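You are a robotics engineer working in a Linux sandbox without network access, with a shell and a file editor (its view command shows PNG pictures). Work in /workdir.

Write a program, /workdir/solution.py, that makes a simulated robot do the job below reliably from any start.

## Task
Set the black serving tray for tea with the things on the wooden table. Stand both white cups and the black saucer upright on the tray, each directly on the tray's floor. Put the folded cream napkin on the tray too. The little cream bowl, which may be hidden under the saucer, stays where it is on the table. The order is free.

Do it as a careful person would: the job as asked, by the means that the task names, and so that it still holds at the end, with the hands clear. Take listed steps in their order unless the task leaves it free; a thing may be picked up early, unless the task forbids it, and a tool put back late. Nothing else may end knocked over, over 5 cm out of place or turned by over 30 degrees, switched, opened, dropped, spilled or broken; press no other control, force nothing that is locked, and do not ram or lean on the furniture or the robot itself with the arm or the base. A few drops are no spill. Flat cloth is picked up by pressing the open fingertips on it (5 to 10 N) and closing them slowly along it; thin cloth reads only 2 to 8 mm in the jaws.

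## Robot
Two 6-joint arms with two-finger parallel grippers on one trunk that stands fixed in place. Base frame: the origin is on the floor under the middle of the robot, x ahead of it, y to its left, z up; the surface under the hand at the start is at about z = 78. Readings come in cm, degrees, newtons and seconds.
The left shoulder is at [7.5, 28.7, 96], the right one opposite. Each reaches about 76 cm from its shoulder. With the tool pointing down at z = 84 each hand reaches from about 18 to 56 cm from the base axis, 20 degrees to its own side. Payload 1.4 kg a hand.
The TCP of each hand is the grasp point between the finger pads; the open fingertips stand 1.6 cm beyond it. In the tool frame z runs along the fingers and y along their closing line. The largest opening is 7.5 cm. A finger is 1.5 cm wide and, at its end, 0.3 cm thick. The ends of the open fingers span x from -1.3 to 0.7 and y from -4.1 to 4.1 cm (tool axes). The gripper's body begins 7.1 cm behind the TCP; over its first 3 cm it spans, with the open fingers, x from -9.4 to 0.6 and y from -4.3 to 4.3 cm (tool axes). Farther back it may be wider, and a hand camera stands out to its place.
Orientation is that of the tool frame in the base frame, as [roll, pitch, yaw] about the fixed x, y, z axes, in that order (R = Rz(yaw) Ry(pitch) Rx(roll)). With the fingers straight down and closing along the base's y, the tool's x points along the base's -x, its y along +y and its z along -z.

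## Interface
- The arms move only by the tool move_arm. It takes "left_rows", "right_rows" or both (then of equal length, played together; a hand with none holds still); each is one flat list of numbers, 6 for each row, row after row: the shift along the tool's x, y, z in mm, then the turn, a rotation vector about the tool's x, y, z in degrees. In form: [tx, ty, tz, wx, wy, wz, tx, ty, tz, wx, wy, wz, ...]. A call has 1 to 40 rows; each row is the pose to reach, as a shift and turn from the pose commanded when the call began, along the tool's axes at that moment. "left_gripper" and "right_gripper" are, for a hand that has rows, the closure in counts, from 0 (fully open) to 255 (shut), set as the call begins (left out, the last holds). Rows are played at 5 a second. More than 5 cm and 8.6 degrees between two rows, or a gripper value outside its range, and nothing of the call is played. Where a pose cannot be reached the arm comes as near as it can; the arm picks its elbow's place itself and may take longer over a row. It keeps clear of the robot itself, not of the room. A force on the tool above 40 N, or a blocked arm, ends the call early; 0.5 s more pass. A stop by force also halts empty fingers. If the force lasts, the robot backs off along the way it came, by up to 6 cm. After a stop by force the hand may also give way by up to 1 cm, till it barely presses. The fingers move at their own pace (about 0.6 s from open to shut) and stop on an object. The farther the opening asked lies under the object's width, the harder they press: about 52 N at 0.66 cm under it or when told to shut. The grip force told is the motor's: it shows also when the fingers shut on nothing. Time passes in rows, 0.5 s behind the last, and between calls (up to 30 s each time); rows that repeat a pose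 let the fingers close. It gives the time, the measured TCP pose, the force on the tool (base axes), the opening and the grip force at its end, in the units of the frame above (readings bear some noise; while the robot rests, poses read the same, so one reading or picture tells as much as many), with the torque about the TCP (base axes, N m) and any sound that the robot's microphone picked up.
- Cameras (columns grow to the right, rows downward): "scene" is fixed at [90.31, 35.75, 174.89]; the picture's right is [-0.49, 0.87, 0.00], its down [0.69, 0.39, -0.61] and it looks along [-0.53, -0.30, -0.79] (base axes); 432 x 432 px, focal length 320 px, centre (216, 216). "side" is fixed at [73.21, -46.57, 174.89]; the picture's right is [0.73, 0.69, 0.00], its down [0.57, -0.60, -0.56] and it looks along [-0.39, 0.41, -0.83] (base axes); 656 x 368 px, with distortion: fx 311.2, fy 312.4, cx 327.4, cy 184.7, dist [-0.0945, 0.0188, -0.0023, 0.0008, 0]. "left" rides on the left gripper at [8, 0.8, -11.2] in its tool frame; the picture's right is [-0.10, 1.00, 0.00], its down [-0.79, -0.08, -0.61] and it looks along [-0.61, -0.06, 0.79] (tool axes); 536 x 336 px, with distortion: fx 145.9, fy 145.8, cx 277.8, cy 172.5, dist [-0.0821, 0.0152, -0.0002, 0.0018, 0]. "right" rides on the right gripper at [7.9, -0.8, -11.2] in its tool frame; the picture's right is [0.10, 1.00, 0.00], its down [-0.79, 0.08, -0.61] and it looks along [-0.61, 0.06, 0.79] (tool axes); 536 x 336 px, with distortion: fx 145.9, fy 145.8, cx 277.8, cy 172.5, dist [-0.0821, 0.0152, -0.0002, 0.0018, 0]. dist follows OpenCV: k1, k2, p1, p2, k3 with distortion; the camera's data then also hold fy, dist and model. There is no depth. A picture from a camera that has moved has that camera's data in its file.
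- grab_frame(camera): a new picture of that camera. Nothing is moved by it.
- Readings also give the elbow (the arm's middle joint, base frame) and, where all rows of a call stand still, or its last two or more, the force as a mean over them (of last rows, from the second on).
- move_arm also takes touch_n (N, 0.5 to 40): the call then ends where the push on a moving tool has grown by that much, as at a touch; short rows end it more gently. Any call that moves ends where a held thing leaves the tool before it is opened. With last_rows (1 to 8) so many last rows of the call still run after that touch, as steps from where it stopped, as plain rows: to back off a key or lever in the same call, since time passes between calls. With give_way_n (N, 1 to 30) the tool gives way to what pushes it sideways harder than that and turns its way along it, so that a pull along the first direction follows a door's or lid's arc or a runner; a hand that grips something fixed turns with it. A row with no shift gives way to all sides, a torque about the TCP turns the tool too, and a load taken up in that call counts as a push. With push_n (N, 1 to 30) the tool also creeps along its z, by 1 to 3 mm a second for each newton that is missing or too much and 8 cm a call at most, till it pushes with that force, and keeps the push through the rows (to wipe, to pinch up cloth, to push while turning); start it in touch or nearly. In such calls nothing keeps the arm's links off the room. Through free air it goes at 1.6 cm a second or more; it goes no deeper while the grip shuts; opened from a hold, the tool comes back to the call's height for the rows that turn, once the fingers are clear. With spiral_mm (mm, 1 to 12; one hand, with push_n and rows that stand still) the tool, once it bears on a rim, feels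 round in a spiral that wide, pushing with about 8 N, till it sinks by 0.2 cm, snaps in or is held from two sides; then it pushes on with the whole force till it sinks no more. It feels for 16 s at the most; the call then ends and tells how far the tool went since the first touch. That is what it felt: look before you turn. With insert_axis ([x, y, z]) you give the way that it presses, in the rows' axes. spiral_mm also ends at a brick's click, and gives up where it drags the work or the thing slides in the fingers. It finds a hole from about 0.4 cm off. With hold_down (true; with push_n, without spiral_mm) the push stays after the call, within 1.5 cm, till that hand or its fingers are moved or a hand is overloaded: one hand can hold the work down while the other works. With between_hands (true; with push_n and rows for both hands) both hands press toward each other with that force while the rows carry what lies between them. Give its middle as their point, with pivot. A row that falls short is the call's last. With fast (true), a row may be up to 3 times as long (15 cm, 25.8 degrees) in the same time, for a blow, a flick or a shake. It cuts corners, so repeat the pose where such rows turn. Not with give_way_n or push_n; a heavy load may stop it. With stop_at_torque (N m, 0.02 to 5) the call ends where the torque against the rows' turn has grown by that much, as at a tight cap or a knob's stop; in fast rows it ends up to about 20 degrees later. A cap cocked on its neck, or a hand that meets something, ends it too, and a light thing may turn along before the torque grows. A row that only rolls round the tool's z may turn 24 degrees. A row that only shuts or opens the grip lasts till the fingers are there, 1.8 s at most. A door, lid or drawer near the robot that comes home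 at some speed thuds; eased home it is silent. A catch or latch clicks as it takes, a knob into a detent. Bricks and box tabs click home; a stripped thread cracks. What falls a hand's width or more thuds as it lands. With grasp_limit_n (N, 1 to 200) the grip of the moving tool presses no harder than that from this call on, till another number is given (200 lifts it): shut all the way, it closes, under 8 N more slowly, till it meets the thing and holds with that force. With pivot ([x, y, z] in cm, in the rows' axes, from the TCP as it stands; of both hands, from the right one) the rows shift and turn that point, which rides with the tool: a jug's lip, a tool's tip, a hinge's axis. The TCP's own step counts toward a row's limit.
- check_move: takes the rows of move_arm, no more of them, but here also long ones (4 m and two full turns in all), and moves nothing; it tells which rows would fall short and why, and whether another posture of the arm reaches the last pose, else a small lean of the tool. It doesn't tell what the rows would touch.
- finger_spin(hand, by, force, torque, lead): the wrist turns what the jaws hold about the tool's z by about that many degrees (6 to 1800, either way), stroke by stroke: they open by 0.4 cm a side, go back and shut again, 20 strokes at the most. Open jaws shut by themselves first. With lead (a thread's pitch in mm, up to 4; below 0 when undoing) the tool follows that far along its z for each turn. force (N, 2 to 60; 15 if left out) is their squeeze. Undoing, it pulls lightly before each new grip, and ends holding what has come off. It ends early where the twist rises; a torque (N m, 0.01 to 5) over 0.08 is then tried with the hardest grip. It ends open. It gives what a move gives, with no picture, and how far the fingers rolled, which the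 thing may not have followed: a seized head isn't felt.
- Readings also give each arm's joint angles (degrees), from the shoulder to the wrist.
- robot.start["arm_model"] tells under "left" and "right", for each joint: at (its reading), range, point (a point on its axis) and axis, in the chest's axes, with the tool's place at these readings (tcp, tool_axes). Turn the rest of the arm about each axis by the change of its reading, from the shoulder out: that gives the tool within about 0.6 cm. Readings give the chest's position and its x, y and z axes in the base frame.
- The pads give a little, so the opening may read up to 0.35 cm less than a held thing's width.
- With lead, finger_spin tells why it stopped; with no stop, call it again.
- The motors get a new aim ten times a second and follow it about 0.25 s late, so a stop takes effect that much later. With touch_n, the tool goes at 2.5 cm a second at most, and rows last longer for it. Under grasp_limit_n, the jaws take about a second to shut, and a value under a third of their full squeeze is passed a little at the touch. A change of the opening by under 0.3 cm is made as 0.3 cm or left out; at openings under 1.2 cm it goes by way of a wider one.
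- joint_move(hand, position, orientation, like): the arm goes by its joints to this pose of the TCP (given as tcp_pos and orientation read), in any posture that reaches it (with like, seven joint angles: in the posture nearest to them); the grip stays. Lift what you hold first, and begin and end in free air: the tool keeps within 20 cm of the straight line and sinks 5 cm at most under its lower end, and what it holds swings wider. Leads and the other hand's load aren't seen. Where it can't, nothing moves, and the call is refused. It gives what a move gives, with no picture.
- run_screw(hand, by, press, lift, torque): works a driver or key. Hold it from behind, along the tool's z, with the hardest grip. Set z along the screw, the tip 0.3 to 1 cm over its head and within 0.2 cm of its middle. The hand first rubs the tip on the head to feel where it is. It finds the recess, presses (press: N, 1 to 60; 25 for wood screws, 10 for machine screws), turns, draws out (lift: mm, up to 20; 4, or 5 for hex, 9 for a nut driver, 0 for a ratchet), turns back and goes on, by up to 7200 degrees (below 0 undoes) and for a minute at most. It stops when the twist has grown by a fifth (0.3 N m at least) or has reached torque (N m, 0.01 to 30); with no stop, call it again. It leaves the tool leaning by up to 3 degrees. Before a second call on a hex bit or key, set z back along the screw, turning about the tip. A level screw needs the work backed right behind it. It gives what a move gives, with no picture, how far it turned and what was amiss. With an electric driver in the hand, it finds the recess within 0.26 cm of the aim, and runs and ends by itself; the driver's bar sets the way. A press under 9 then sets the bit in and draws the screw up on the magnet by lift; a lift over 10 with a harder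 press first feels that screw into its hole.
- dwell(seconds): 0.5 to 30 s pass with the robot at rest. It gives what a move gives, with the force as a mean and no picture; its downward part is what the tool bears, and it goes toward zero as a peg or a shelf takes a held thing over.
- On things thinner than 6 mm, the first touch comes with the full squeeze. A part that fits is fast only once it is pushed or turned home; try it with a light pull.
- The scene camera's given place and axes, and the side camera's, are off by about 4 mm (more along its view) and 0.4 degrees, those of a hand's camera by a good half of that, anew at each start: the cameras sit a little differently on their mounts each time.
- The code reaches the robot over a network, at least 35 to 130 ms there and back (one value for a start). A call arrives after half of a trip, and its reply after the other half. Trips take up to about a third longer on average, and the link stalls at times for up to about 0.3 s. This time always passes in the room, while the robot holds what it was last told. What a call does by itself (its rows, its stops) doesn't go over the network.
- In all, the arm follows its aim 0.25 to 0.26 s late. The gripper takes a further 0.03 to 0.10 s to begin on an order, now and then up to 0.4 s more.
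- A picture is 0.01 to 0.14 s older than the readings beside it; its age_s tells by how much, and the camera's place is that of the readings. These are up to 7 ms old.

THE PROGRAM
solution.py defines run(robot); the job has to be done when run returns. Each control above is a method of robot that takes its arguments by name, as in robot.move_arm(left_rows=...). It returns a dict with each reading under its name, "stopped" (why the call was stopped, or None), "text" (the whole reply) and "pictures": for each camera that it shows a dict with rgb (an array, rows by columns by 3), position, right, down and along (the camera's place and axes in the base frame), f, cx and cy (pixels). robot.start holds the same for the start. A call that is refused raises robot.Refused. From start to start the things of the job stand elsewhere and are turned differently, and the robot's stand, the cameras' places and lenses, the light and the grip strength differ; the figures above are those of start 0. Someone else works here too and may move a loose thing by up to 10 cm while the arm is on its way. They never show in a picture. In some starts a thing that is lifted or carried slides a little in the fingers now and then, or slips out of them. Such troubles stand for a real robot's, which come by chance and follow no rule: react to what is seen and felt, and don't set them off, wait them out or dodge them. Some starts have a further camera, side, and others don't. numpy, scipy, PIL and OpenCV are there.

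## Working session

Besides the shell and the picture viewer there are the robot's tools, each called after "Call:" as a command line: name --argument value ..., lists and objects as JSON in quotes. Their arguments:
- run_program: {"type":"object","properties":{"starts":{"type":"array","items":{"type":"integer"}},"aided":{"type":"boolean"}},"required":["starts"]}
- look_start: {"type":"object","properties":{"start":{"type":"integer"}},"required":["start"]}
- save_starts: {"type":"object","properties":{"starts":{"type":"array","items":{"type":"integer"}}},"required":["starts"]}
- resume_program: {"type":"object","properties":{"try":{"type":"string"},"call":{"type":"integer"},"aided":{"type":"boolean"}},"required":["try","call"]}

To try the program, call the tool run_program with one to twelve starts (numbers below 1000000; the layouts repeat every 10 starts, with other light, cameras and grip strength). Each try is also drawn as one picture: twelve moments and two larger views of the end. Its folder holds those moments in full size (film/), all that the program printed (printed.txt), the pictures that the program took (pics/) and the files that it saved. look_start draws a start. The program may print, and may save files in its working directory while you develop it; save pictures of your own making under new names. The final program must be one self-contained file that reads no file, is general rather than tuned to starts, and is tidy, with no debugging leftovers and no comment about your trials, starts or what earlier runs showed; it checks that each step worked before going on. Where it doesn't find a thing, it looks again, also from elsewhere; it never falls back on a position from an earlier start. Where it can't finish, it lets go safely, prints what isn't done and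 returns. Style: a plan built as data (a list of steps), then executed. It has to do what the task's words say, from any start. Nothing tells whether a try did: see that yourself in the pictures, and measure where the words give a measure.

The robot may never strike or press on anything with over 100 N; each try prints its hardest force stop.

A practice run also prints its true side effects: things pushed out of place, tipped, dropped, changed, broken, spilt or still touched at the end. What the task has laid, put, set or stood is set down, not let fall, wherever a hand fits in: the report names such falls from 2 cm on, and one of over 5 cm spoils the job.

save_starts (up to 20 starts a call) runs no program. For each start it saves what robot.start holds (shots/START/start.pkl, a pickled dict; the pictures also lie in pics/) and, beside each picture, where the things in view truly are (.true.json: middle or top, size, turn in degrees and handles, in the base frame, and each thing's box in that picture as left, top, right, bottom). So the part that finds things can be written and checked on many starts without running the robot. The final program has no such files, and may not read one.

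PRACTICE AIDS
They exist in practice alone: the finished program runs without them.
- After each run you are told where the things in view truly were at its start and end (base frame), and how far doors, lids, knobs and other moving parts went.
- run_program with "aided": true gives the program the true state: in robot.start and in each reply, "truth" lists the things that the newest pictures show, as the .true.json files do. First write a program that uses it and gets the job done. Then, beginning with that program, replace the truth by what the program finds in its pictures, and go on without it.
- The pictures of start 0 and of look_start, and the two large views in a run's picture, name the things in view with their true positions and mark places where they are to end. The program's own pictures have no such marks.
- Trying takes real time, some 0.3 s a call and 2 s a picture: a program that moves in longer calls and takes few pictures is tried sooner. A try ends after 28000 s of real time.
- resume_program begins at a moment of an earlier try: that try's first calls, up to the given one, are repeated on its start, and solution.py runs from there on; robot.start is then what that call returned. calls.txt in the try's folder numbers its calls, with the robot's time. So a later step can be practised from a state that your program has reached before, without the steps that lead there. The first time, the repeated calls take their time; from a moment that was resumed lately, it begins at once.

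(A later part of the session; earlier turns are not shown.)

Call:
run_program --starts '[0,5,6,7,8,9,14]' --aided true

```text
start 0: the program ran to its end; ended at 261 s after 114 calls; force stops 0; side effects: none; picture: runs/018_start0/film.png
truly, at the start (base frame, cm): saucer middle [53.0, -30.0, 82.1], turned -90.0 degrees; tray top [44.5, 11.0, 78.3], turned -11.0 degrees; small cup middle [42.1, 47.3, 81.1], turned 54.0 degrees; large cup middle [32.7, -29.5, 81.4], turned 135.0 degrees; napkin middle [72.9, -23.9, 78.2], its own corners [[71.5, -12.8, 78.1], [72.8, -13.4, 78.4], [71.4, -13.3, 78.2], [73.6, -12.9, 78.2]], 27% lying open; serving tray middle [44.5, 11.0, 79.2], turned -11.0 degrees; tasting bowl middle [53.0, -30.0, 79.5], turned -90.0 degrees
truly, at the end (base frame, cm): saucer middle [51.3, 15.5, 79.4], turned -29.0 degrees; tray top [44.5, 11.0, 78.3], turned -11.0 degrees; small cup middle [37.5, 20.8, 81.4], turned 37.0 degrees; large cup middle [30.9, 7.4, 81.7], turned 98.0 degrees; napkin middle [44.8, 3.3, 78.7], its own corners [[34.5, -0.2, 78.4], [34.8, 0.7, 78.7], [34.9, -0.2, 78.5], [34.2, 1.6, 78.5]], 25% lying open; teaspoon middle [21.5, 71.5, 86.7], turned -4.0 degrees; teaspoon middle [22.0, 76.2, 86.7], turned 3.0 degrees; tasting bowl middle [53.0, -30.0, 79.5], turned -89.0 degrees
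   2. ]]
    PLACE [36.4 19.4 78.3]
86 l move<release_dish t202 [33.  22.2 85. ] el132 Fz 0.4 w 0.59  [small cup [35.8 20.2 80.1 37.   2. ]]
87 l touch_down<release_dish t205 [33.6 22.  83.1] el135 Fz 5.1 w 0.59  [small cup [36.4 20.  78.2 37.   1. ]]
88 l grip<release_dish t207 [33.8 21.9 83. ] el135 Fz 2.7 w 2.42 
89 l move<release_dish t210 [34.  21.9 88.3] el127 Fz -1.9 w 2.42 
90 l move<rise t211 [34.  21.9 92. ] el120 Fz -1.3 w 2.42 
91 l swing<travel t215 [19.1 46.  98.1] el114 Fz -1.1 w 2.42 
93 | SCENE | tray[45.  10.2 78. ] e[ 0.5 -0.8 -0. ] y0 | saucer[50.8 14.8 78.3] e[-0.5 -0.7 -0. ] | napkin[44.4  2.9 78.3] e[-0.4 -0.5] h[9.6 5.4] y168 | bowl[ 52.9 -30.6  78. ] e[-0.1 -0.6  0. ] | cup[ 33.3 -31.   78. ] e[-0.3 -0.5  0. ] y0 | cup[36.5 19.6 78.3] e[ 0.1 -0.4  0. ] y3
    ARRANGE cup[31.1  4.9] gap 0.7
    TRANSFER right tilt 9 [-0.3 -4.3  5.1] 84.0 48.0
94 r swing<travel t226 [ 34.8 -36.2  93.2] el102 Fz -0.4 w 4.41 
95 r swing<travel t229 [ 37.6 -31.7  92.2] el99 Fz -0.7 w 4.41 
96 r move<travel t230 [ 37.7 -31.7  90.9] el101 Fz 1.8 w 4.41 
    97 DISH [ 33.  -30.9  78.9] e[-0.7 -0.4  0.9] y0 [-0.5  2.4] q0.78 s0.90
98 r move<pick_dish t231 [ 37.4 -31.7  88.9] el103 Fz 1.0 w 4.41 
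    99 DISH [ 33.  -30.9  78.9] e[-0.6 -0.4  0.9] y0 [-0.7  3.2] q0.77 s0.88
100 r move<pick_dish t234 [ 37.4 -31.5  83.4] el108 Fz 0.6 w 4.41 
101 r grip<pick_dish t237 [ 37.4 -31.6  83.1] el109 Fz -0.7 w 0.7 
    CARRY top 4.5
102 r move<bring_dish t239 [ 37.8 -31.4  86.8] el104 Fz -3.9 w 0.7  [large cup [ 33.9 -30.3  81.6 134.    2. ]]
103 r bring_dish<set_dish t244 [33.5  1.5 86.7] el76 Fz -3.6 w 0.7  [large cup [30.7  5.6 81.6 99.   1. ]]
    PLACE [31.1  4.9 78.3]
107 r move<release_dish t246 [33.9  1.7 85.2] el77 Fz -1.1 w 0.7  [large cup [31.1  6.  80.2 98.   2. ]]
108 r touch_down<release_dish t249 [33.9  1.8 83.4] el79 Fz 3.0 w 0.7  [large cup [31.1  6.  78.5 98.   2. ]]
109 r grip<release_dish t251 [34.   1.9 83.2] el80 Fz 1.3 w 2.42  [large cup [31.1  6.1 78.3 98.   0. ]]
110 r move<release_dish t253 [34.1  2.2 88.2] el72 Fz -1.7 w 2.42 
111 r move<rise t254 [34.   2.  92.1] el66 Fz -2.7 w 2.42 
112 r swing<travel t260 [ 19.9 -45.9  98.1] el113 Fz 2.8 w 2.42 
114 | SCENE | tray[44.8 10.2 78. ] e[ 0.3 -0.8  0. ] y1 | saucer[50.9 14.8 78.3] e[-0.4 -0.7  0. ] | napkin[44.3  2.9 78.3] e[-0.4 -0.5] h[9.5 5.4] y168 | bowl[ 52.8 -30.6  78. ] e[-0.2 -0.6  0. ] | cup[30.8  5.9 78.3] e[-0.3 -0.2  0. ] y2 | cup[36.5 19.6 78.3] e[ 0.  -0.4  0. ] y3
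The tray is set.

start 5: the program ran to its end; ended at 265 s after 111 calls; force stops 0; side effects: none; picture: runs/018_start5/film.png
truly, at the start (base frame, cm): saucer middle [53.0, -40.0, 82.1], turned -90.0 degrees; tray top [52.8, -5.1, 78.3], turned -174.0 degrees; small cup middle [52.3, 26.6, 81.1], turned 104.0 degrees; large cup middle [33.0, -31.4, 81.4], turned -108.0 degrees; napkin middle [72.9, -33.9, 78.2], its own corners [[71.5, -22.8, 78.1], [72.8, -23.4, 78.4], [71.4, -23.3, 78.2], [73.6, -22.9, 78.2]], 27% lying open; serving tray middle [52.8, -5.1, 79.2], turned -174.0 degrees; tasting bowl middle [53.0, -40.0, 79.5], turned -90.0 degrees
truly, at the end (base frame, cm): saucer middle [62.4, -8.6, 79.4], turned -38.0 degrees; tray top [52.8, -5.1, 78.3], turned -174.0 degrees; small cup middle [63.2, 4.5, 81.4], turned 38.0 degrees; large cup middle [43.9, -13.6, 81.7], turned -115.0 degrees; napkin middle [46.1, 1.8, 78.8], its own corners [[37.2, -4.6, 78.4], [38.2, -4.0, 78.7], [37.6, -4.3, 78.5], [36.5, -3.0, 78.5]], 25% lying open; teaspoon middle [21.5, 61.5, 86.7], turned -4.0 degrees; teaspoon middle [22.0, 66.2, 86.7], turned 3.0 degrees; sugar bowl lid middle [54.5, 63.5, 93.6], turned -90.0 degrees; tasting bowl middle [53.0, -40.0, 79.5], turned -89.0 degrees; sugar bowl middle [54.5, 63.5, 89.2], turned -90.0 degrees
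80.  -115.     1. ]]
83 r touch_down<release_dish t209 [42.1 -9.3 84.1] el77 Fz 2.3 w 0.66  [large cup [  44.5  -12.4   78.2 -115.     1. ]]
84 r grip<release_dish t212 [42.  -9.2 84.1] el77 Fz -0.6 w 2.46 
85 r move<release_dish t214 [42.4 -9.4 89. ] el71 Fz -2.6 w 2.46 
86 r move<rise t215 [42.5 -9.4 92. ] el64 Fz -3.2 w 2.46 
87 r swing<travel t221 [ 19.6 -46.5  98. ] el114 Fz 1.5 w 2.46 
89 | SCENE | tray[53.1 -5.5 78. ] e[ 0.3 -0.4  0. ] y1 | saucer[62.7 -8.8 78.3] e[ 0.3 -0.2  0. ] | napkin[45.8  1.5 78.3] e[-0.  -0.5] h[9.4 5.5] y6 | bowl[ 53.2 -40.1  78. ] e[ 0.2 -0.1 -0. ] | cup[52.8 24.9 78. ] e[ 0.1 -0.4  0. ] y-4 | cup[ 44.7 -12.7  78.3] e[ 0.2 -0.3  0. ] y0
    ARRANGE cup[62.2  4.3] gap 1.3
    TRANSFER left tilt 40 [-0.2 -4.3  4.9] 0.0 300.0
90 l swing<travel t228 [52.4 20.5 92. ] el98 Fz 1.0 w 4.41 
91 l move<travel t229 [52.4 20.7 90.8] el100 Fz 1.6 w 4.41 
    92 DISH [53.1 25.8 77.4] e[ 0.5  0.5 -0.6] y-4 [1.1 0.7] q0.67 s1.00
93 l move<pick_dish t230 [53.1 21.7 87.2] el103 Fz 2.3 w 4.41 
    94 DISH [53.2 25.8 77.4] e[ 0.6  0.5 -0.6] y-4 [1.3 0.6] q0.63 s0.97
95 l move<pick_dish t233 [53.1 21.5 82.6] el107 Fz 0.9 w 4.41 
96 l grip<pick_dish t236 [53.1 21.6 82.5] el107 Fz 1.7 w 0.74  [small cup [ 52.8  25.4  78.  102.    2. ]]
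    CARRY top 4.5
97 l move<bring_dish t239 [52.6 21.4 85.4] el103 Fz -4.5 w 0.66  [small cup [52.5 25.1 79.8 98.   4. ]]
98 l move<bring_dish t240 [53.1 21.5 86.4] el103 Fz -3.5 w 0.66  [small cup [53.1 25.3 80.8 98.   5. ]]
99 l bring_dish<set_dish t243 [58.4  2.6 86.8] el59 Fz -2.4 w 0.66  [small cup [61.5  4.8 81.2 39.   3. ]]
    PLACE [62.2  4.3 78.3]
103 l move<release_dish t246 [58.3  2.4 84.8] el62 Fz -0.2 w 0.66  [small cup [61.4  4.3 79.1 38.   4. ]]
104 l touch_down<release_dish t249 [58.9  2.1 83.8] el63 Fz 1.9 w 0.66  [small cup [62.   4.  78.3 38.   4. ]]
105 l grip<release_dish t251 [58.9  2.1 83.8] el63 Fz -0.5 w 2.46  [small cup [62.1  3.7 78.3 38.   0. ]]
106 l move<release_dish t254 [59.3  2.  88.5] el55 Fz -2.1 w 2.46 
107 l move<rise t255 [59.5  1.9 92.5] el46 Fz -0.6 w 2.46 
108 l swing<travel t263 [23.8 46.8 98.7] el108 Fz 2.4 w 2.46 
109 l swing<travel t265 [19.6 46.  98.1] el114 Fz 2.1 w 2.46 
111 | SCENE | tray[53.1 -5.5 78. ] e[ 0.3 -0.4  0. ] y1 | saucer[62.4 -9.2 78.3] e[-0.  -0.6  0. ] | napkin[45.9  1.5 78.3] e[-0.  -0.5] h[9.4 5.5] y6 | bowl[ 53.2 -40.1  78. ] e[ 0.2 -0.1  0. ] | cup[ 44.7 -12.7  78.3] e[ 0.2 -0.3  0. ] y0 | cup[62.3  3.4 78.3] e[ 0.1 -0.3  0. ] y2
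The tray is set.

start 6: the program ran to its end; ended at 255 s after 125 calls; force stops 0; side effects: none; picture: runs/018_start6/film.png
truly, at the start (base frame, cm): saucer middle [53.0, -35.0, 82.1], turned -90.0 degrees; tray top [56.3, 3.6, 78.3], turned 176.0 degrees; small cup middle [38.8, 31.5, 81.1], turned -83.0 degrees; large cup middle [32.9, -28.6, 81.4], turned 158.0 degrees; napkin middle [72.9, -28.9, 78.2], its own corners [[71.5, -17.8, 78.1], [72.8, -18.4, 78.4], [71.4, -18.3, 78.2], [73.6, -17.9, 78.2]], 27% lying open; serving tray middle [56.3, 3.6, 79.2], turned 176.0 degrees; tasting bowl middle [53.0, -35.0, 79.5], turned -90.0 degrees
truly, at the end (base frame, cm): saucer middle [65.5, 7.8, 79.4], turned -101.0 degrees; tray top [56.3, 3.6, 78.3], turned 176.0 degrees; small cup middle [49.2, 10.4, 81.4], turned -69.0 degrees; large cup middle [64.7, -5.4, 81.7], turned -72.0 degrees; napkin middle [49.5, -1.9, 78.7], its own corners [[39.7, -6.3, 78.5], [39.5, -5.5, 78.7], [40.0, -6.5, 78.5], [39.2, -4.5, 78.4]], 25% lying open; teaspoon middle [21.5, 66.5, 86.7], turned -4.0 degrees; teaspoon middle [22.0, 71.2, 86.7], turned 3.0 degrees; tasting bowl middle [53.0, -35.0, 79.5], turned -90.0 degrees; sugar bowl lid middle [54.5, 68.5, 93.6], turned -90.0 degrees; sugar bowl middle [54.5, 68.5, 89.2], turned -90.0 degrees
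]
98 r move<release_dish t203 [59.4 -3.8 84.8] el60 Fz -0.1 w 0.61  [large cup [ 62.9  -5.1  79.8 -79.    9. ]]
99 r touch_down<release_dish t206 [60.1 -3.4 83.3] el62 Fz 1.4 w 0.61  [large cup [ 63.7  -4.7  78.5 -79.   11. ]]
100 r grip<release_dish t208 [60.5 -3.2 83.5] el62 Fz 1.3 w 2.43  [large cup [ 64.3  -4.1  78.3 -72.    0. ]]
101 r move<release_dish t210 [60.7 -3.3 88.3] el48 Fz -1.1 w 2.43 
102 r move<rise t212 [60.  -3.6 92.3] el44 Fz -2.1 w 2.43 
103 r swing<travel t220 [ 23.9 -46.9  98.8] el108 Fz 2.2 w 2.43 
104 r swing<travel t222 [ 19.4 -46.2  98.2] el114 Fz 2.4 w 2.43 
106 | SCENE | tray[56.4  3.3 78. ] e[ 0.1 -0.3  0. ] y-0 | saucer[65.5  7.1 78.3] e[ 0.  -0.7  0. ] | napkin[48.9 -2.1 78.3] e[-0.4 -0.6] h[9.1 5.5] y175 | bowl[ 53.1 -35.3  78. ] e[ 0.1 -0.3  0. ] | cup[38.8 32.6 78. ] e[ 0.2 -0.3  0. ] y3 | cup[64.2 -4.5 78.3] e[-0.1 -0.3  0. ] y2
    ARRANGE cup[48.7 10.2] gap 3.5
    TRANSFER left tilt 9 [-0.3  4.3  5.1] 36.0 36.0
107 l swing<travel t227 [36.3 36.  91.8] el108 Fz -0.7 w 4.42 
    108 DISH [39.2 32.9 77.4] e[ 0.5  0.  -0.6] y3 [-1.6  0.6] q0.66 s0.94
109 l move<pick_dish t228 [36.4 36.4 87.5] el113 Fz 1.1 w 4.42 
    110 DISH [39.  33.3 77.5] e[ 0.3  0.5 -0.5] y3 [ 0.9 -0.1] q0.62 s0.88
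111 l move<pick_dish t231 [36.1 36.5 82.8] el120 Fz 1.6 w 4.42 
112 l grip<pick_dish t234 [36.2 36.2 82.8] el120 Fz 2.4 w 0.74  [small cup [ 39.   33.3  78.  -70.    2. ]]
    CARRY top 4.5
113 l move<bring_dish t236 [36.  36.5 86.4] el116 Fz -4.1 w 0.7  [small cup [ 38.8  33.9  81.2 -69.    5. ]]
114 l bring_dish<set_dish t240 [46.  13.6 86.4] el81 Fz -2.1 w 0.7  [small cup [ 48.9  11.6  81.  -69.    5. ]]
    PLACE [48.7 10.2 78.3]
118 l move<release_dish t241 [45.6 13.6 84.9] el85 Fz -0.7 w 0.7  [small cup [ 48.6  11.6  79.5 -69.    5. ]]
119 l touch_down<release_dish t244 [45.9 13.4 83.6] el86 Fz 2.8 w 0.7  [small cup [ 48.9  11.5  78.3 -69.    4. ]]
120 l grip<release_dish t246 [46.1 13.4 83.5] el86 Fz 1.9 w 2.4  [small cup [ 48.7  11.7  78.3 -69.    0. ]]
121 l move<release_dish t249 [46.2 13.3 88.3] el79 Fz -1.4 w 2.4 
122 l move<rise t250 [46.3 13.3 92.1] el72 Fz -2.4 w 2.4 
123 l swing<travel t254 [19.4 46.1 98.2] el114 Fz 1.2 w 2.4 
125 | SCENE | tray[56.5  3.3 78. ] e[ 0.2 -0.3  0. ] y-0 | saucer[65.6  7.4 78.3] e[ 0.1 -0.4  0. ] | napkin[49.1 -2.2 78.3] e[-0.3 -0.6] h[9.1 5.5] y174 | bowl[ 53.1 -35.3  78. ] e[ 0.1 -0.3  0. ] | cup[48.9 11.5 78.3] e[ 0.2 -0.2  0. ] y-1 | cup[64.2 -4.5 78.3] e[-0.1 -0.4  0. ] y2
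The tray is set.

start 7: the program ran to its end; ended at 257 s after 118 calls; force stops 0; side effects: none; picture: runs/018_start7/film.png
truly, at the start (base frame, cm): saucer middle [53.0, -40.0, 82.1], turned -90.0 degrees; tray top [41.9, -5.4, 78.3], turned -95.0 degrees; small cup middle [43.8, 27.2, 81.1], turned -82.0 degrees; large cup middle [34.2, -36.4, 81.4], turned -27.0 degrees; napkin middle [72.9, -33.9, 78.2], its own corners [[71.5, -22.8, 78.1], [72.8, -23.4, 78.4], [71.4, -23.3, 78.2], [73.6, -22.9, 78.2]], 27% lying open; serving tray middle [41.9, -5.4, 79.2], turned -95.0 degrees; tasting bowl middle [53.0, -40.0, 79.5], turned -90.0 degrees
truly, at the end (base frame, cm): saucer middle [47.2, 0.0, 79.4], turned -77.0 degrees; tray top [41.9, -5.4, 78.3], turned -95.0 degrees; small cup middle [34.3, 6.1, 81.4], turned -152.0 degrees; large cup middle [35.0, -4.8, 81.7], turned -24.0 degrees; napkin middle [38.6, -14.8, 78.8], its own corners [[29.2, -20.2, 78.4], [29.0, -18.4, 78.8], [29.2, -19.2, 78.6], [28.5, -18.3, 78.5]], 25% lying open; teaspoon middle [21.5, 61.5, 86.7], turned -4.0 degrees; teaspoon middle [22.0, 66.2, 86.7], turned 3.0 degrees; tasting bowl middle [53.0, -40.0, 79.5], turned -90.0 degrees; sugar bowl lid middle [54.5, 63.5, 93.6], turned -90.0 degrees; sugar bowl middle [54.5, 63.5, 89.2], turned -90.0 degrees; tea box middle [22.0, 79.0, 125.9], turned -1.0 degrees
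h t200 [33.3  0.3 85.7] el76 Fz -1.2 w 0.68  [large cup [ 33.8  -4.2  80.  -24.    2. ]]
91 r touch_down<release_dish t203 [33.4  0.2 84. ] el78 Fz 2.8 w 0.68  [large cup [ 33.9  -4.3  78.3 -24.    2. ]]
92 r grip<release_dish t205 [33.2  0.  83.7] el78 Fz 0.2 w 2.38  [large cup [ 33.8  -4.3  78.3 -24.    0. ]]
93 r move<release_dish t207 [33.5  0.  88.7] el71 Fz -2.0 w 2.38 
94 r move<rise t208 [33.4 -0.1 92.2] el65 Fz -0.9 w 2.38 
95 r swing<travel t214 [ 19.6 -46.2  97.8] el114 Fz 2.7 w 2.38 
97 | SCENE | tray[41.3 -5.2 78. ] e[-0.6  0.2  0. ] y-0 | saucer[46.6 -0.  78.3] e[-0.6 -0.   0. ] | napkin[ 37.4 -14.5  78.3] e[-1.   0.5] h[9.2 5.6] y176 | bowl[ 52.3 -39.9  78. ] e[-0.7  0.1  0. ] | cup[43. 29. 78.] e[-0.6  0.5  0. ] y2 | cup[32.9 -3.8 78.3] e[-0.8  0.4  0. ] y-1
    ARRANGE cup[34.8  7.3] gap 1.5
    TRANSFER left tilt 9 [-0.3  4.3  5.1] 0.0 288.0
98 l swing<travel t220 [42.9 33.1 92.1] el86 Fz 1.3 w 4.4 
99 l move<travel t221 [42.5 33.2 90.8] el89 Fz 0.9 w 4.4 
    100 DISH [43.  27.9 77.2] e[-0.6 -0.6 -0.8] y2 [1.  4.2] q0.64 s0.92
101 l move<pick_dish t223 [43.7 32.2 87.7] el86 Fz 0.0 w 4.4 
    102 DISH [43.2 27.9 77.3] e[-0.4 -0.7 -0.7] y2 [0.5 3.7] q0.62 s0.89
103 l move<pick_dish t225 [42.9 32.1 82.7] el94 Fz 1.6 w 4.4 
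104 l grip<pick_dish t229 [42.9 32.  82.6] el94 Fz 1.6 w 0.68 
    CARRY top 4.5
105 l move<bring_dish t231 [42.7 32.  86. ] el91 Fz -4.4 w 0.68  [small cup [ 43.5  28.4  81.2 -80.    2. ]]
106 l bring_dish<set_dish t235 [39.2  9.2 86.5] el82 Fz -0.1 w 0.68  [small cup [  35.8    6.6   81.2 -152.     6. ]]
    PLACE [34.8  7.3 78.3]
110 l move<release_dish t237 [38.6  9.  84.7] el84 Fz -1.1 w 0.68  [small cup [  35.2    6.5   79.5 -152.     5. ]]
111 l touch_down<release_dish t240 [38.7  8.9 83.4] el85 Fz 3.7 w 0.68  [small cup [  35.3    6.4   78.3 -152.     5. ]]
112 l grip<release_dish t242 [38.8  8.9 83.3] el85 Fz 3.0 w 2.36  [small cup [  35.5    6.7   78.3 -152.     0. ]]
113 l move<release_dish t244 [38.8  8.8 88.2] el80 Fz -1.2 w 2.36 
114 l move<rise t246 [38.7  8.8 92. ] el73 Fz -3.2 w 2.36 
115 l swing<travel t254 [26.4 43.6 98.1] el106 Fz 1.8 w 2.36 
116 l swing<travel t257 [19.6 46.1 98. ] el114 Fz 1.1 w 2.36 
118 | SCENE | tray[41.2 -5.1 78. ] e[-0.7  0.3  0. ] y0 | saucer[46.5  0.1 78.3] e[-0.7  0.1  0. ] | napkin[ 37.4 -14.5  78.3] e[-1.   0.5] h[9.2 5.6] y176 | bowl[ 52.3 -39.9  78. ] e[-0.7  0.1  0. ] | cup[34.8  7.2 78.3] e[-0.7  0.5  0. ] y2 | cup[32.9 -3.8 78.3] e[-0.9  0.4 -0. ] y-1
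The tray is set.

start 8: the program ran to its end; ended at 266 s after 126 calls; force stops 0; side effects: none; picture: runs/018_start8/film.png
truly, at the start (base frame, cm): saucer middle [53.0, -40.0, 82.1], turned -90.0 degrees; tray top [58.2, -3.8, 78.3], turned -9.0 degrees; small cup middle [43.3, 36.6, 81.1], turned -170.0 degrees; large cup middle [36.5, -38.0, 81.4], turned 60.0 degrees; napkin middle [72.9, -33.9, 78.2], its own corners [[71.5, -22.8, 78.1], [72.8, -23.4, 78.4], [71.4, -23.3, 78.2], [73.6, -22.9, 78.2]], 27% lying open; serving tray middle [58.2, -3.8, 79.2], turned -9.0 degrees; tasting bowl middle [53.0, -40.0, 79.5], turned -90.0 degrees
truly, at the end (base frame, cm): saucer middle [69.4, -0.5, 79.4], turned -129.0 degrees; tray top [58.2, -3.8, 78.3], turned -9.0 degrees; small cup middle [49.4, 3.9, 81.4], turned -142.0 degrees; large cup middle [68.6, -13.1, 81.7], turned 38.0 degrees; napkin middle [52.1, -10.0, 78.6], its own corners [[42.1, -14.9, 78.4], [42.2, -13.0, 78.7], [42.5, -14.5, 78.5], [41.7, -13.0, 78.6]], 26% lying open; teaspoon middle [21.5, 61.5, 86.7], turned -4.0 degrees; teaspoon middle [22.0, 66.2, 86.7], turned 3.0 degrees; tasting bowl middle [53.0, -40.0, 79.5], turned -90.0 degrees; sugar bowl lid middle [54.5, 63.5, 93.6], turned -90.0 degrees; sugar bowl middle [54.5, 63.5, 89.2], turned -90.0 degrees; tea box middle [22.0, 79.0, 125.9], turned -1.0 degrees
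move<release_dish t241 [ 64.  -11.5  86. ] el59 Fz -3.4 w 0.75  [large cup [ 66.5 -14.1  80.2  38.    2. ]]
112 r touch_down<release_dish t244 [ 64.6 -11.3  84.1] el60 Fz 1.0 w 0.75  [large cup [ 67.2 -14.   78.5  38.    2. ]]
113 r grip<release_dish t246 [ 65.2 -11.2  84.1] el61 Fz 1.0 w 2.44  [large cup [ 67.5 -13.9  78.3  38.    0. ]]
114 r move<release_dish t248 [ 65.5 -11.2  89.9] el46 Fz -1.1 w 2.44 
115 r move<rise t250 [ 64.2 -11.5  91.3] el48 Fz 1.0 w 2.44 
116 r swing<travel t258 [ 19.7 -46.1  98.1] el114 Fz 2.7 w 2.44 
118 | SCENE | tray[58.7 -4.2 78. ] e[ 0.5 -0.4  0. ] y1 | saucer[70.1 -1.3 78.3] e[ 0.7 -0.8  0. ] | napkin[ 52.5 -10.3  78.3] e[ 0.3 -0.3] h[9.7 5.5] y175 | bowl[ 53.5 -40.2  78. ] e[ 0.5 -0.2 -0. ] | cup[51.1  4.4 78.3] e[ 0.6 -0.3  0. ] y2 | cup[69.1 59.1 78. ] e[18.6 54.3 -0.3] y-13
    ARRANGE cup[ 67.8 -14.1] gap 1.3
Trying to stand the second cup on the tray: no way to bring the cup to its place.
120 | SCENE | tray[58.8 -4.4 78. ] e[ 0.6 -0.6  0. ] y0 | saucer[69.8 -1.3 78.3] e[ 0.4 -0.8  0. ] | napkin[ 53.  -10.4  78.3] e[ 0.8 -0.3] h[10.2  5.5] y175 | bowl[ 53.5 -40.1  78. ] e[ 0.5 -0.1  0. ] | cup[51.1  4.5 78.3] e[ 0.6 -0.2  0. ] y2 | cup[68.7 59.1 78. ] e[18.2 54.3 -0.3] y-13
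    ARRANGE cup[ 68.5 -14.4] gap 1.5
Trying to stand the second cup on the tray: no way to bring the cup to its place.
122 | SCENE | tray[58.7 -4.2 78. ] e[ 0.5 -0.4 -0. ] y1 | saucer[70.1 -1.  78.3] e[ 0.7 -0.5 -0. ] | napkin[ 52.5 -10.4  78.3] e[ 0.3 -0.3] h[9.7 5.5] y175 | bowl[ 53.5 -40.2  78. ] e[ 0.5 -0.2  0. ] | cup[51.1  4.4 78.3] e[ 0.6 -0.3  0. ] y2 | cup[69.8 59.3 78. ] e[19.3 54.5 -0.3] y-13
    ARRANGE cup[ 67.9 -13.9] gap 1.5
Trying to stand the second cup on the tray: no way to bring the cup to its place.
124 | SCENE | tray[58.7 -4.2 78. ] e[ 0.5 -0.4  0. ] y1 | saucer[70.  -1.4 78.3] e[ 0.6 -0.9  0. ] | napkin[ 52.5 -10.4  78.3] e[ 0.3 -0.3] h[9.7 5.5] y175 | bowl[ 53.5 -40.2  78. ] e[ 0.5 -0.2 -0. ] | cup[51.1  4.4 78.3] e[ 0.6 -0.3  0. ] y2 | cup[69.  59.1 78. ] e[18.6 54.3 -0.3] y-13
    ARRANGE cup[ 67.8 -14.1] gap 1.3
Trying to stand the second cup on the tray: no way to bring the cup to its place.
126 | SCENE | tray[58.8 -4.4 78. ] e[ 0.6 -0.6  0. ] y0 | saucer[70.2 -1.3 78.3] e[ 0.8 -0.8  0. ] | napkin[ 53.  -10.4  78.3] e[ 0.8 -0.3] h[10.2  5.5] y175 | bowl[ 53.5 -40.1  78. ] e[ 0.5 -0.1  0. ] | cup[51.1  4.5 78.3] e[ 0.6 -0.2  0. ] y2 | cup[68.9 58.6 78. ] e[18.4 53.9 -0.3] y-13
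Not done: stand the second cup on the tray.

start 9: the program ran to its end; ended at 328 s after 142 calls; force stops 0; side effects: none; picture: runs/018_start9/film.png
truly, at the start (base frame, cm): saucer middle [53.0, -35.0, 82.1], turned -90.0 degrees; tray top [44.6, 0.8, 78.3], turned -82.0 degrees; small cup middle [39.5, 41.7, 81.1], turned 90.0 degrees; large cup middle [27.2, -41.5, 81.4], turned 138.0 degrees; napkin middle [72.9, -28.9, 78.2], its own corners [[71.5, -17.8, 78.1], [72.8, -18.4, 78.4], [71.4, -18.3, 78.2], [73.6, -17.9, 78.2]], 27% lying open; serving tray middle [44.6, 0.8, 79.2], turned -82.0 degrees; tasting bowl middle [53.0, -35.0, 79.5], turned -90.0 degrees
truly, at the end (base frame, cm): saucer middle [53.0, -35.0, 82.1], turned -90.0 degrees; tray top [44.6, 0.8, 78.3], turned -82.0 degrees; small cup middle [49.4, 13.4, 81.4], turned 148.0 degrees; large cup middle [52.0, 3.2, 81.7], turned 157.0 degrees; napkin middle [43.3, -8.5, 78.8], its own corners [[35.0, -16.3, 78.4], [35.7, -14.5, 78.7], [35.5, -15.2, 78.5], [34.3, -14.6, 78.5]], 25% lying open; teaspoon middle [21.5, 66.5, 86.7], turned -4.0 degrees; teaspoon middle [22.0, 71.2, 86.7], turned 3.0 degrees; tasting bowl middle [53.0, -35.0, 79.5], turned -90.0 degrees; sugar bowl lid middle [54.5, 68.5, 93.6], turned -90.0 degrees; sugar bowl middle [54.5, 68.5, 89.2], turned -90.0 degrees
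ll cup [ 50.5  12.7  80.  148.    2. ]]
116 l touch_down<release_dish t276 [50.2  9.1 83. ] el71 Fz 2.8 w 0.55  [small cup [ 50.4  12.7  78.2 148.    1. ]]
117 l grip<release_dish t278 [50.2  9.2 83. ] el71 Fz 0.3 w 2.37 
118 l move<release_dish t281 [50.6  9.1 87.8] el63 Fz -1.2 w 2.37 
119 l move<rise t282 [50.5  9.2 91.6] el55 Fz -1.9 w 2.37 
120 l swing<travel t288 [19.6 45.9 98.2] el114 Fz 1.6 w 2.37 
122 | SCENE | tray[44.7  0.3 78. ] e[ 0.1 -0.5  0. ] y1 | saucer[ 53.  -35.3  81. ] e[ 0.  -0.3  0. ] | napkin[42.5 -9.2 78.3] e[-0.4 -0.4] h[9.3 5.6] y12 | bowl[ 53.  -35.3  78. ] e[ 0.  -0.3  0. ] | cup[50.5 12.4 78.3] e[-0.1 -0.3  0. ] y2 | cup[ 28.  -43.3  78. ] e[-0.2 -0.9  0. ] y2
    ARRANGE cup[53.1  1.8] saucer[38.7  5.9] gap 1.1
    TRANSFER right tilt 30 [-0.3 -4.3  5. ] 12.0 24.0
123 r swing<travel t294 [ 28.6 -47.4  91.7] el121 Fz 2.4 w 4.4 
    124 DISH [ 27.4 -40.8  78.8] e[-0.8  1.6  0.8] y2 [3.8 5.6] q0.70 s1.00
125 r move<pick_dish t295 [ 29.1 -45.6  88.4] el123 Fz 2.3 w 4.4 
    126 DISH [ 27.4 -41.   78.7] e[-0.8  1.4  0.7] y2 [3.6 6.3] q0.67 s0.94
127 r move<pick_dish t298 [ 28.5 -45.4  83. ] el130 Fz 2.3 w 4.4 
128 r grip<pick_dish t301 [ 28.5 -45.5  82.9] el130 Fz 1.4 w 0.59  [large cup [ 27.6 -42.5  78.  146.    2. ]]
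    CARRY top 7.0
129 r move<bring_dish t303 [ 28.5 -45.8  86.6] el126 Fz -3.6 w 0.59  [large cup [ 27.5 -42.7  81.5 146.    1. ]]
130 r bring_dish<set_dish t310 [54.1 -2.4 86.8] el44 Fz -2.0 w 0.59  [large cup [ 52.2   1.8  82.2 159.    3. ]]
    PLACE [53.1  1.8 78.3]
134 r move<release_dish t312 [54.3 -2.3 84.8] el49 Fz -1.0 w 0.59  [large cup [ 52.3   2.   80.2 159.    4. ]]
135 r move<release_dish t313 [54.6 -2.2 84.8] el49 Fz -2.8 w 0.59  [large cup [ 52.7   2.2  80.2 159.    4. ]]
136 r touch_down<release_dish t316 [55.1 -1.9 82.9] el53 Fz 0.7 w 0.59  [large cup [ 53.2   2.4  78.5 159.    5. ]]
137 r grip<release_dish t318 [55.2 -1.7 83. ] el53 Fz 0.6 w 2.37  [large cup [ 53.2   2.7  78.3 157.    0. ]]
138 r move<release_dish t320 [55.1 -1.6 87.4] el38 Fz -2.0 w 2.37 
139 r move<rise t321 [52.5 -3.1 92.1] el49 Fz -1.6 w 2.37 
140 r swing<travel t328 [ 19.6 -46.1  98.2] el114 Fz 2.1 w 2.37 
142 | SCENE | tray[44.7  0.3 78. ] e[ 0.1 -0.5  0. ] y1 | saucer[ 53.  -35.3  81. ] e[ 0.  -0.3 -0. ] | napkin[42.4 -9.3 78.3] e[-0.5 -0.5] h[9.2 5.5] y12 | bowl[ 53.  -35.3  78. ] e[ 0.  -0.3  0. ] | cup[50.5 12.5 78.3] e[-0.1 -0.1  0. ] y2 | cup[53.1  2.4 78.3] e[-0.2 -0.3  0. ] y-2
Not done: stand the saucer on the tray.

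start 14: the program ran to its end; ended at 256 s after 114 calls; force stops 0; side effects: none; picture: runs/018_start14/film.png
truly, at the start (base frame, cm): saucer middle [53.0, -35.0, 82.1], turned -90.0 degrees; tray top [40.4, 6.2, 78.3], turned 175.0 degrees; small cup middle [58.3, 33.3, 81.1], turned -147.0 degrees; large cup middle [32.7, -26.4, 81.4], turned -37.0 degrees; napkin middle [72.9, -28.9, 78.2], its own corners [[71.5, -17.8, 78.1], [72.8, -18.4, 78.4], [71.4, -18.3, 78.2], [73.6, -17.9, 78.2]], 27% lying open; serving tray middle [40.4, 6.2, 79.2], turned 175.0 degrees; tasting bowl middle [53.0, -35.0, 79.5], turned -90.0 degrees
truly, at the end (base frame, cm): saucer middle [34.1, 13.1, 79.4], turned -43.0 degrees; tray top [40.4, 6.2, 78.3], turned 175.0 degrees; small cup middle [51.0, 12.4, 81.4], turned -132.0 degrees; large cup middle [31.0, 0.9, 81.7], turned -44.0 degrees; napkin middle [45.7, -0.4, 78.7], its own corners [[36.3, -6.1, 78.4], [35.9, -4.2, 78.5], [36.6, -5.7, 78.5], [35.6, -4.2, 78.4]], 26% lying open; teaspoon middle [21.5, 66.5, 86.7], turned -4.0 degrees; teaspoon middle [22.0, 71.2, 86.7], turned 3.0 degrees; tasting bowl middle [53.0, -35.0, 79.5], turned -90.0 degrees; sugar bowl lid middle [54.5, 68.5, 93.6], turned -90.0 degrees; sugar bowl middle [54.5, 68.5, 89.2], turned -90.0 degrees
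5.7] el92 Fz 0.4 w 0.6  [small cup [  51.8   13.4   81.  -132.     3. ]]
88 l move<release_dish t203 [49.  16.1 84.8] el92 Fz -0.1 w 0.6  [small cup [  51.6   13.4   80.1 -132.     2. ]]
89 l touch_down<release_dish t206 [49.1 16.1 82.9] el94 Fz 2.4 w 0.6  [small cup [  51.8   13.3   78.3 -132.     2. ]]
90 l grip<release_dish t208 [49.6 15.9 83. ] el94 Fz 2.2 w 2.4  [small cup [  51.9   13.4   78.3 -132.     0. ]]
91 l move<release_dish t211 [49.8 15.7 88. ] el86 Fz -2.4 w 2.4 
92 l move<rise t212 [49.8 15.8 92.2] el79 Fz -2.1 w 2.4 
93 l swing<travel t217 [19.4 46.3 98. ] el114 Fz 2.7 w 2.4 
95 | SCENE | tray[42.2  7.  78. ] e[1.8 0.8 0. ] y1 | saucer[35.4 13.1 78.3] e[ 1.3 -0.   0. ] | napkin[46.5  0.5 78.3] e[0.8 1. ] h[9.5 5.6] y-0 | bowl[ 54.2 -34.1  78. ] e[1.2 0.9 0. ] | cup[ 32.7 -24.8  78. ] e[1.1 0.8 0. ] y2 | cup[52.7 14.  78.3] e[0.8 0.6 0. ] y2
    ARRANGE cup[30.8  0. ] gap 2.1
    TRANSFER right tilt 9 [-0.3  4.3  5.1] 36.0 36.0
96 r swing<travel t225 [ 29.8 -21.4  91.7] el119 Fz 1.3 w 4.4 
    97 DISH [ 31.  -27.   78.7] e[-0.6 -1.4  0.7] y2 [-2.4  2.6] q0.74 s1.00
98 r move<pick_dish t226 [ 28.7 -23.3  88.7] el126 Fz 1.7 w 4.4 
    99 DISH [ 30.9 -27.1  78.5] e[-0.7 -1.5  0.5] y2 [-3.9  4.1] q0.71 s0.88
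100 r move<pick_dish t229 [ 28.3 -23.6  83.5] el132 Fz 2.6 w 4.4 
101 r grip<pick_dish t232 [ 28.5 -23.7  83.4] el132 Fz 2.2 w 0.64  [large cup [ 31.2 -25.7  78.  -44.    0. ]]
    CARRY top 4.5
102 r move<bring_dish t234 [ 28.4 -23.6  87.2] el127 Fz -3.7 w 0.64  [large cup [ 31.  -25.6  81.5 -44.    1. ]]
103 r bring_dish<set_dish t238 [28.   3.3 87.3] el74 Fz -3.5 w 0.64  [large cup [ 30.    1.9  81.2 -44.    4. ]]
    PLACE [30.8  0.  78.3]
107 r move<release_dish t240 [28.1  3.2 85.7] el76 Fz -0.6 w 0.64  [large cup [ 30.1   1.6  79.8 -44.    3. ]]
108 r touch_down<release_dish t243 [28.1  3.3 84.2] el78 Fz 3.1 w 0.63  [large cup [ 30.1   1.7  78.3 -44.    3. ]]
109 r grip<release_dish t246 [28.1  3.1 84. ] el78 Fz 0.8 w 2.43  [large cup [ 30.    1.8  78.3 -44.    0. ]]
110 r move<release_dish t248 [28.3  3.3 89.2] el71 Fz -2.0 w 2.43 
111 r move<rise t249 [28.2  3.2 91.9] el66 Fz -1.4 w 2.43 
112 r swing<travel t256 [ 19.6 -46.2  97.8] el114 Fz 2.7 w 2.43 
114 | SCENE | tray[42.2  7.  78. ] e[1.8 0.8 0. ] y0 | saucer[35.1 13.2 78.3] e[1.  0.1 0. ] | napkin[46.4  0.4 78.3] e[0.6 0.9] h[9.5 5.6] y-0 | bowl[ 54.  -34.1  78. ] e[1.  0.9 0. ] | cup[52.6 14.  78.3] e[0.7 0.6 0. ] y2 | cup[30.8  2.7 78.3] e[0.8 0.8 0. ] y-1
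The tray is set.
```

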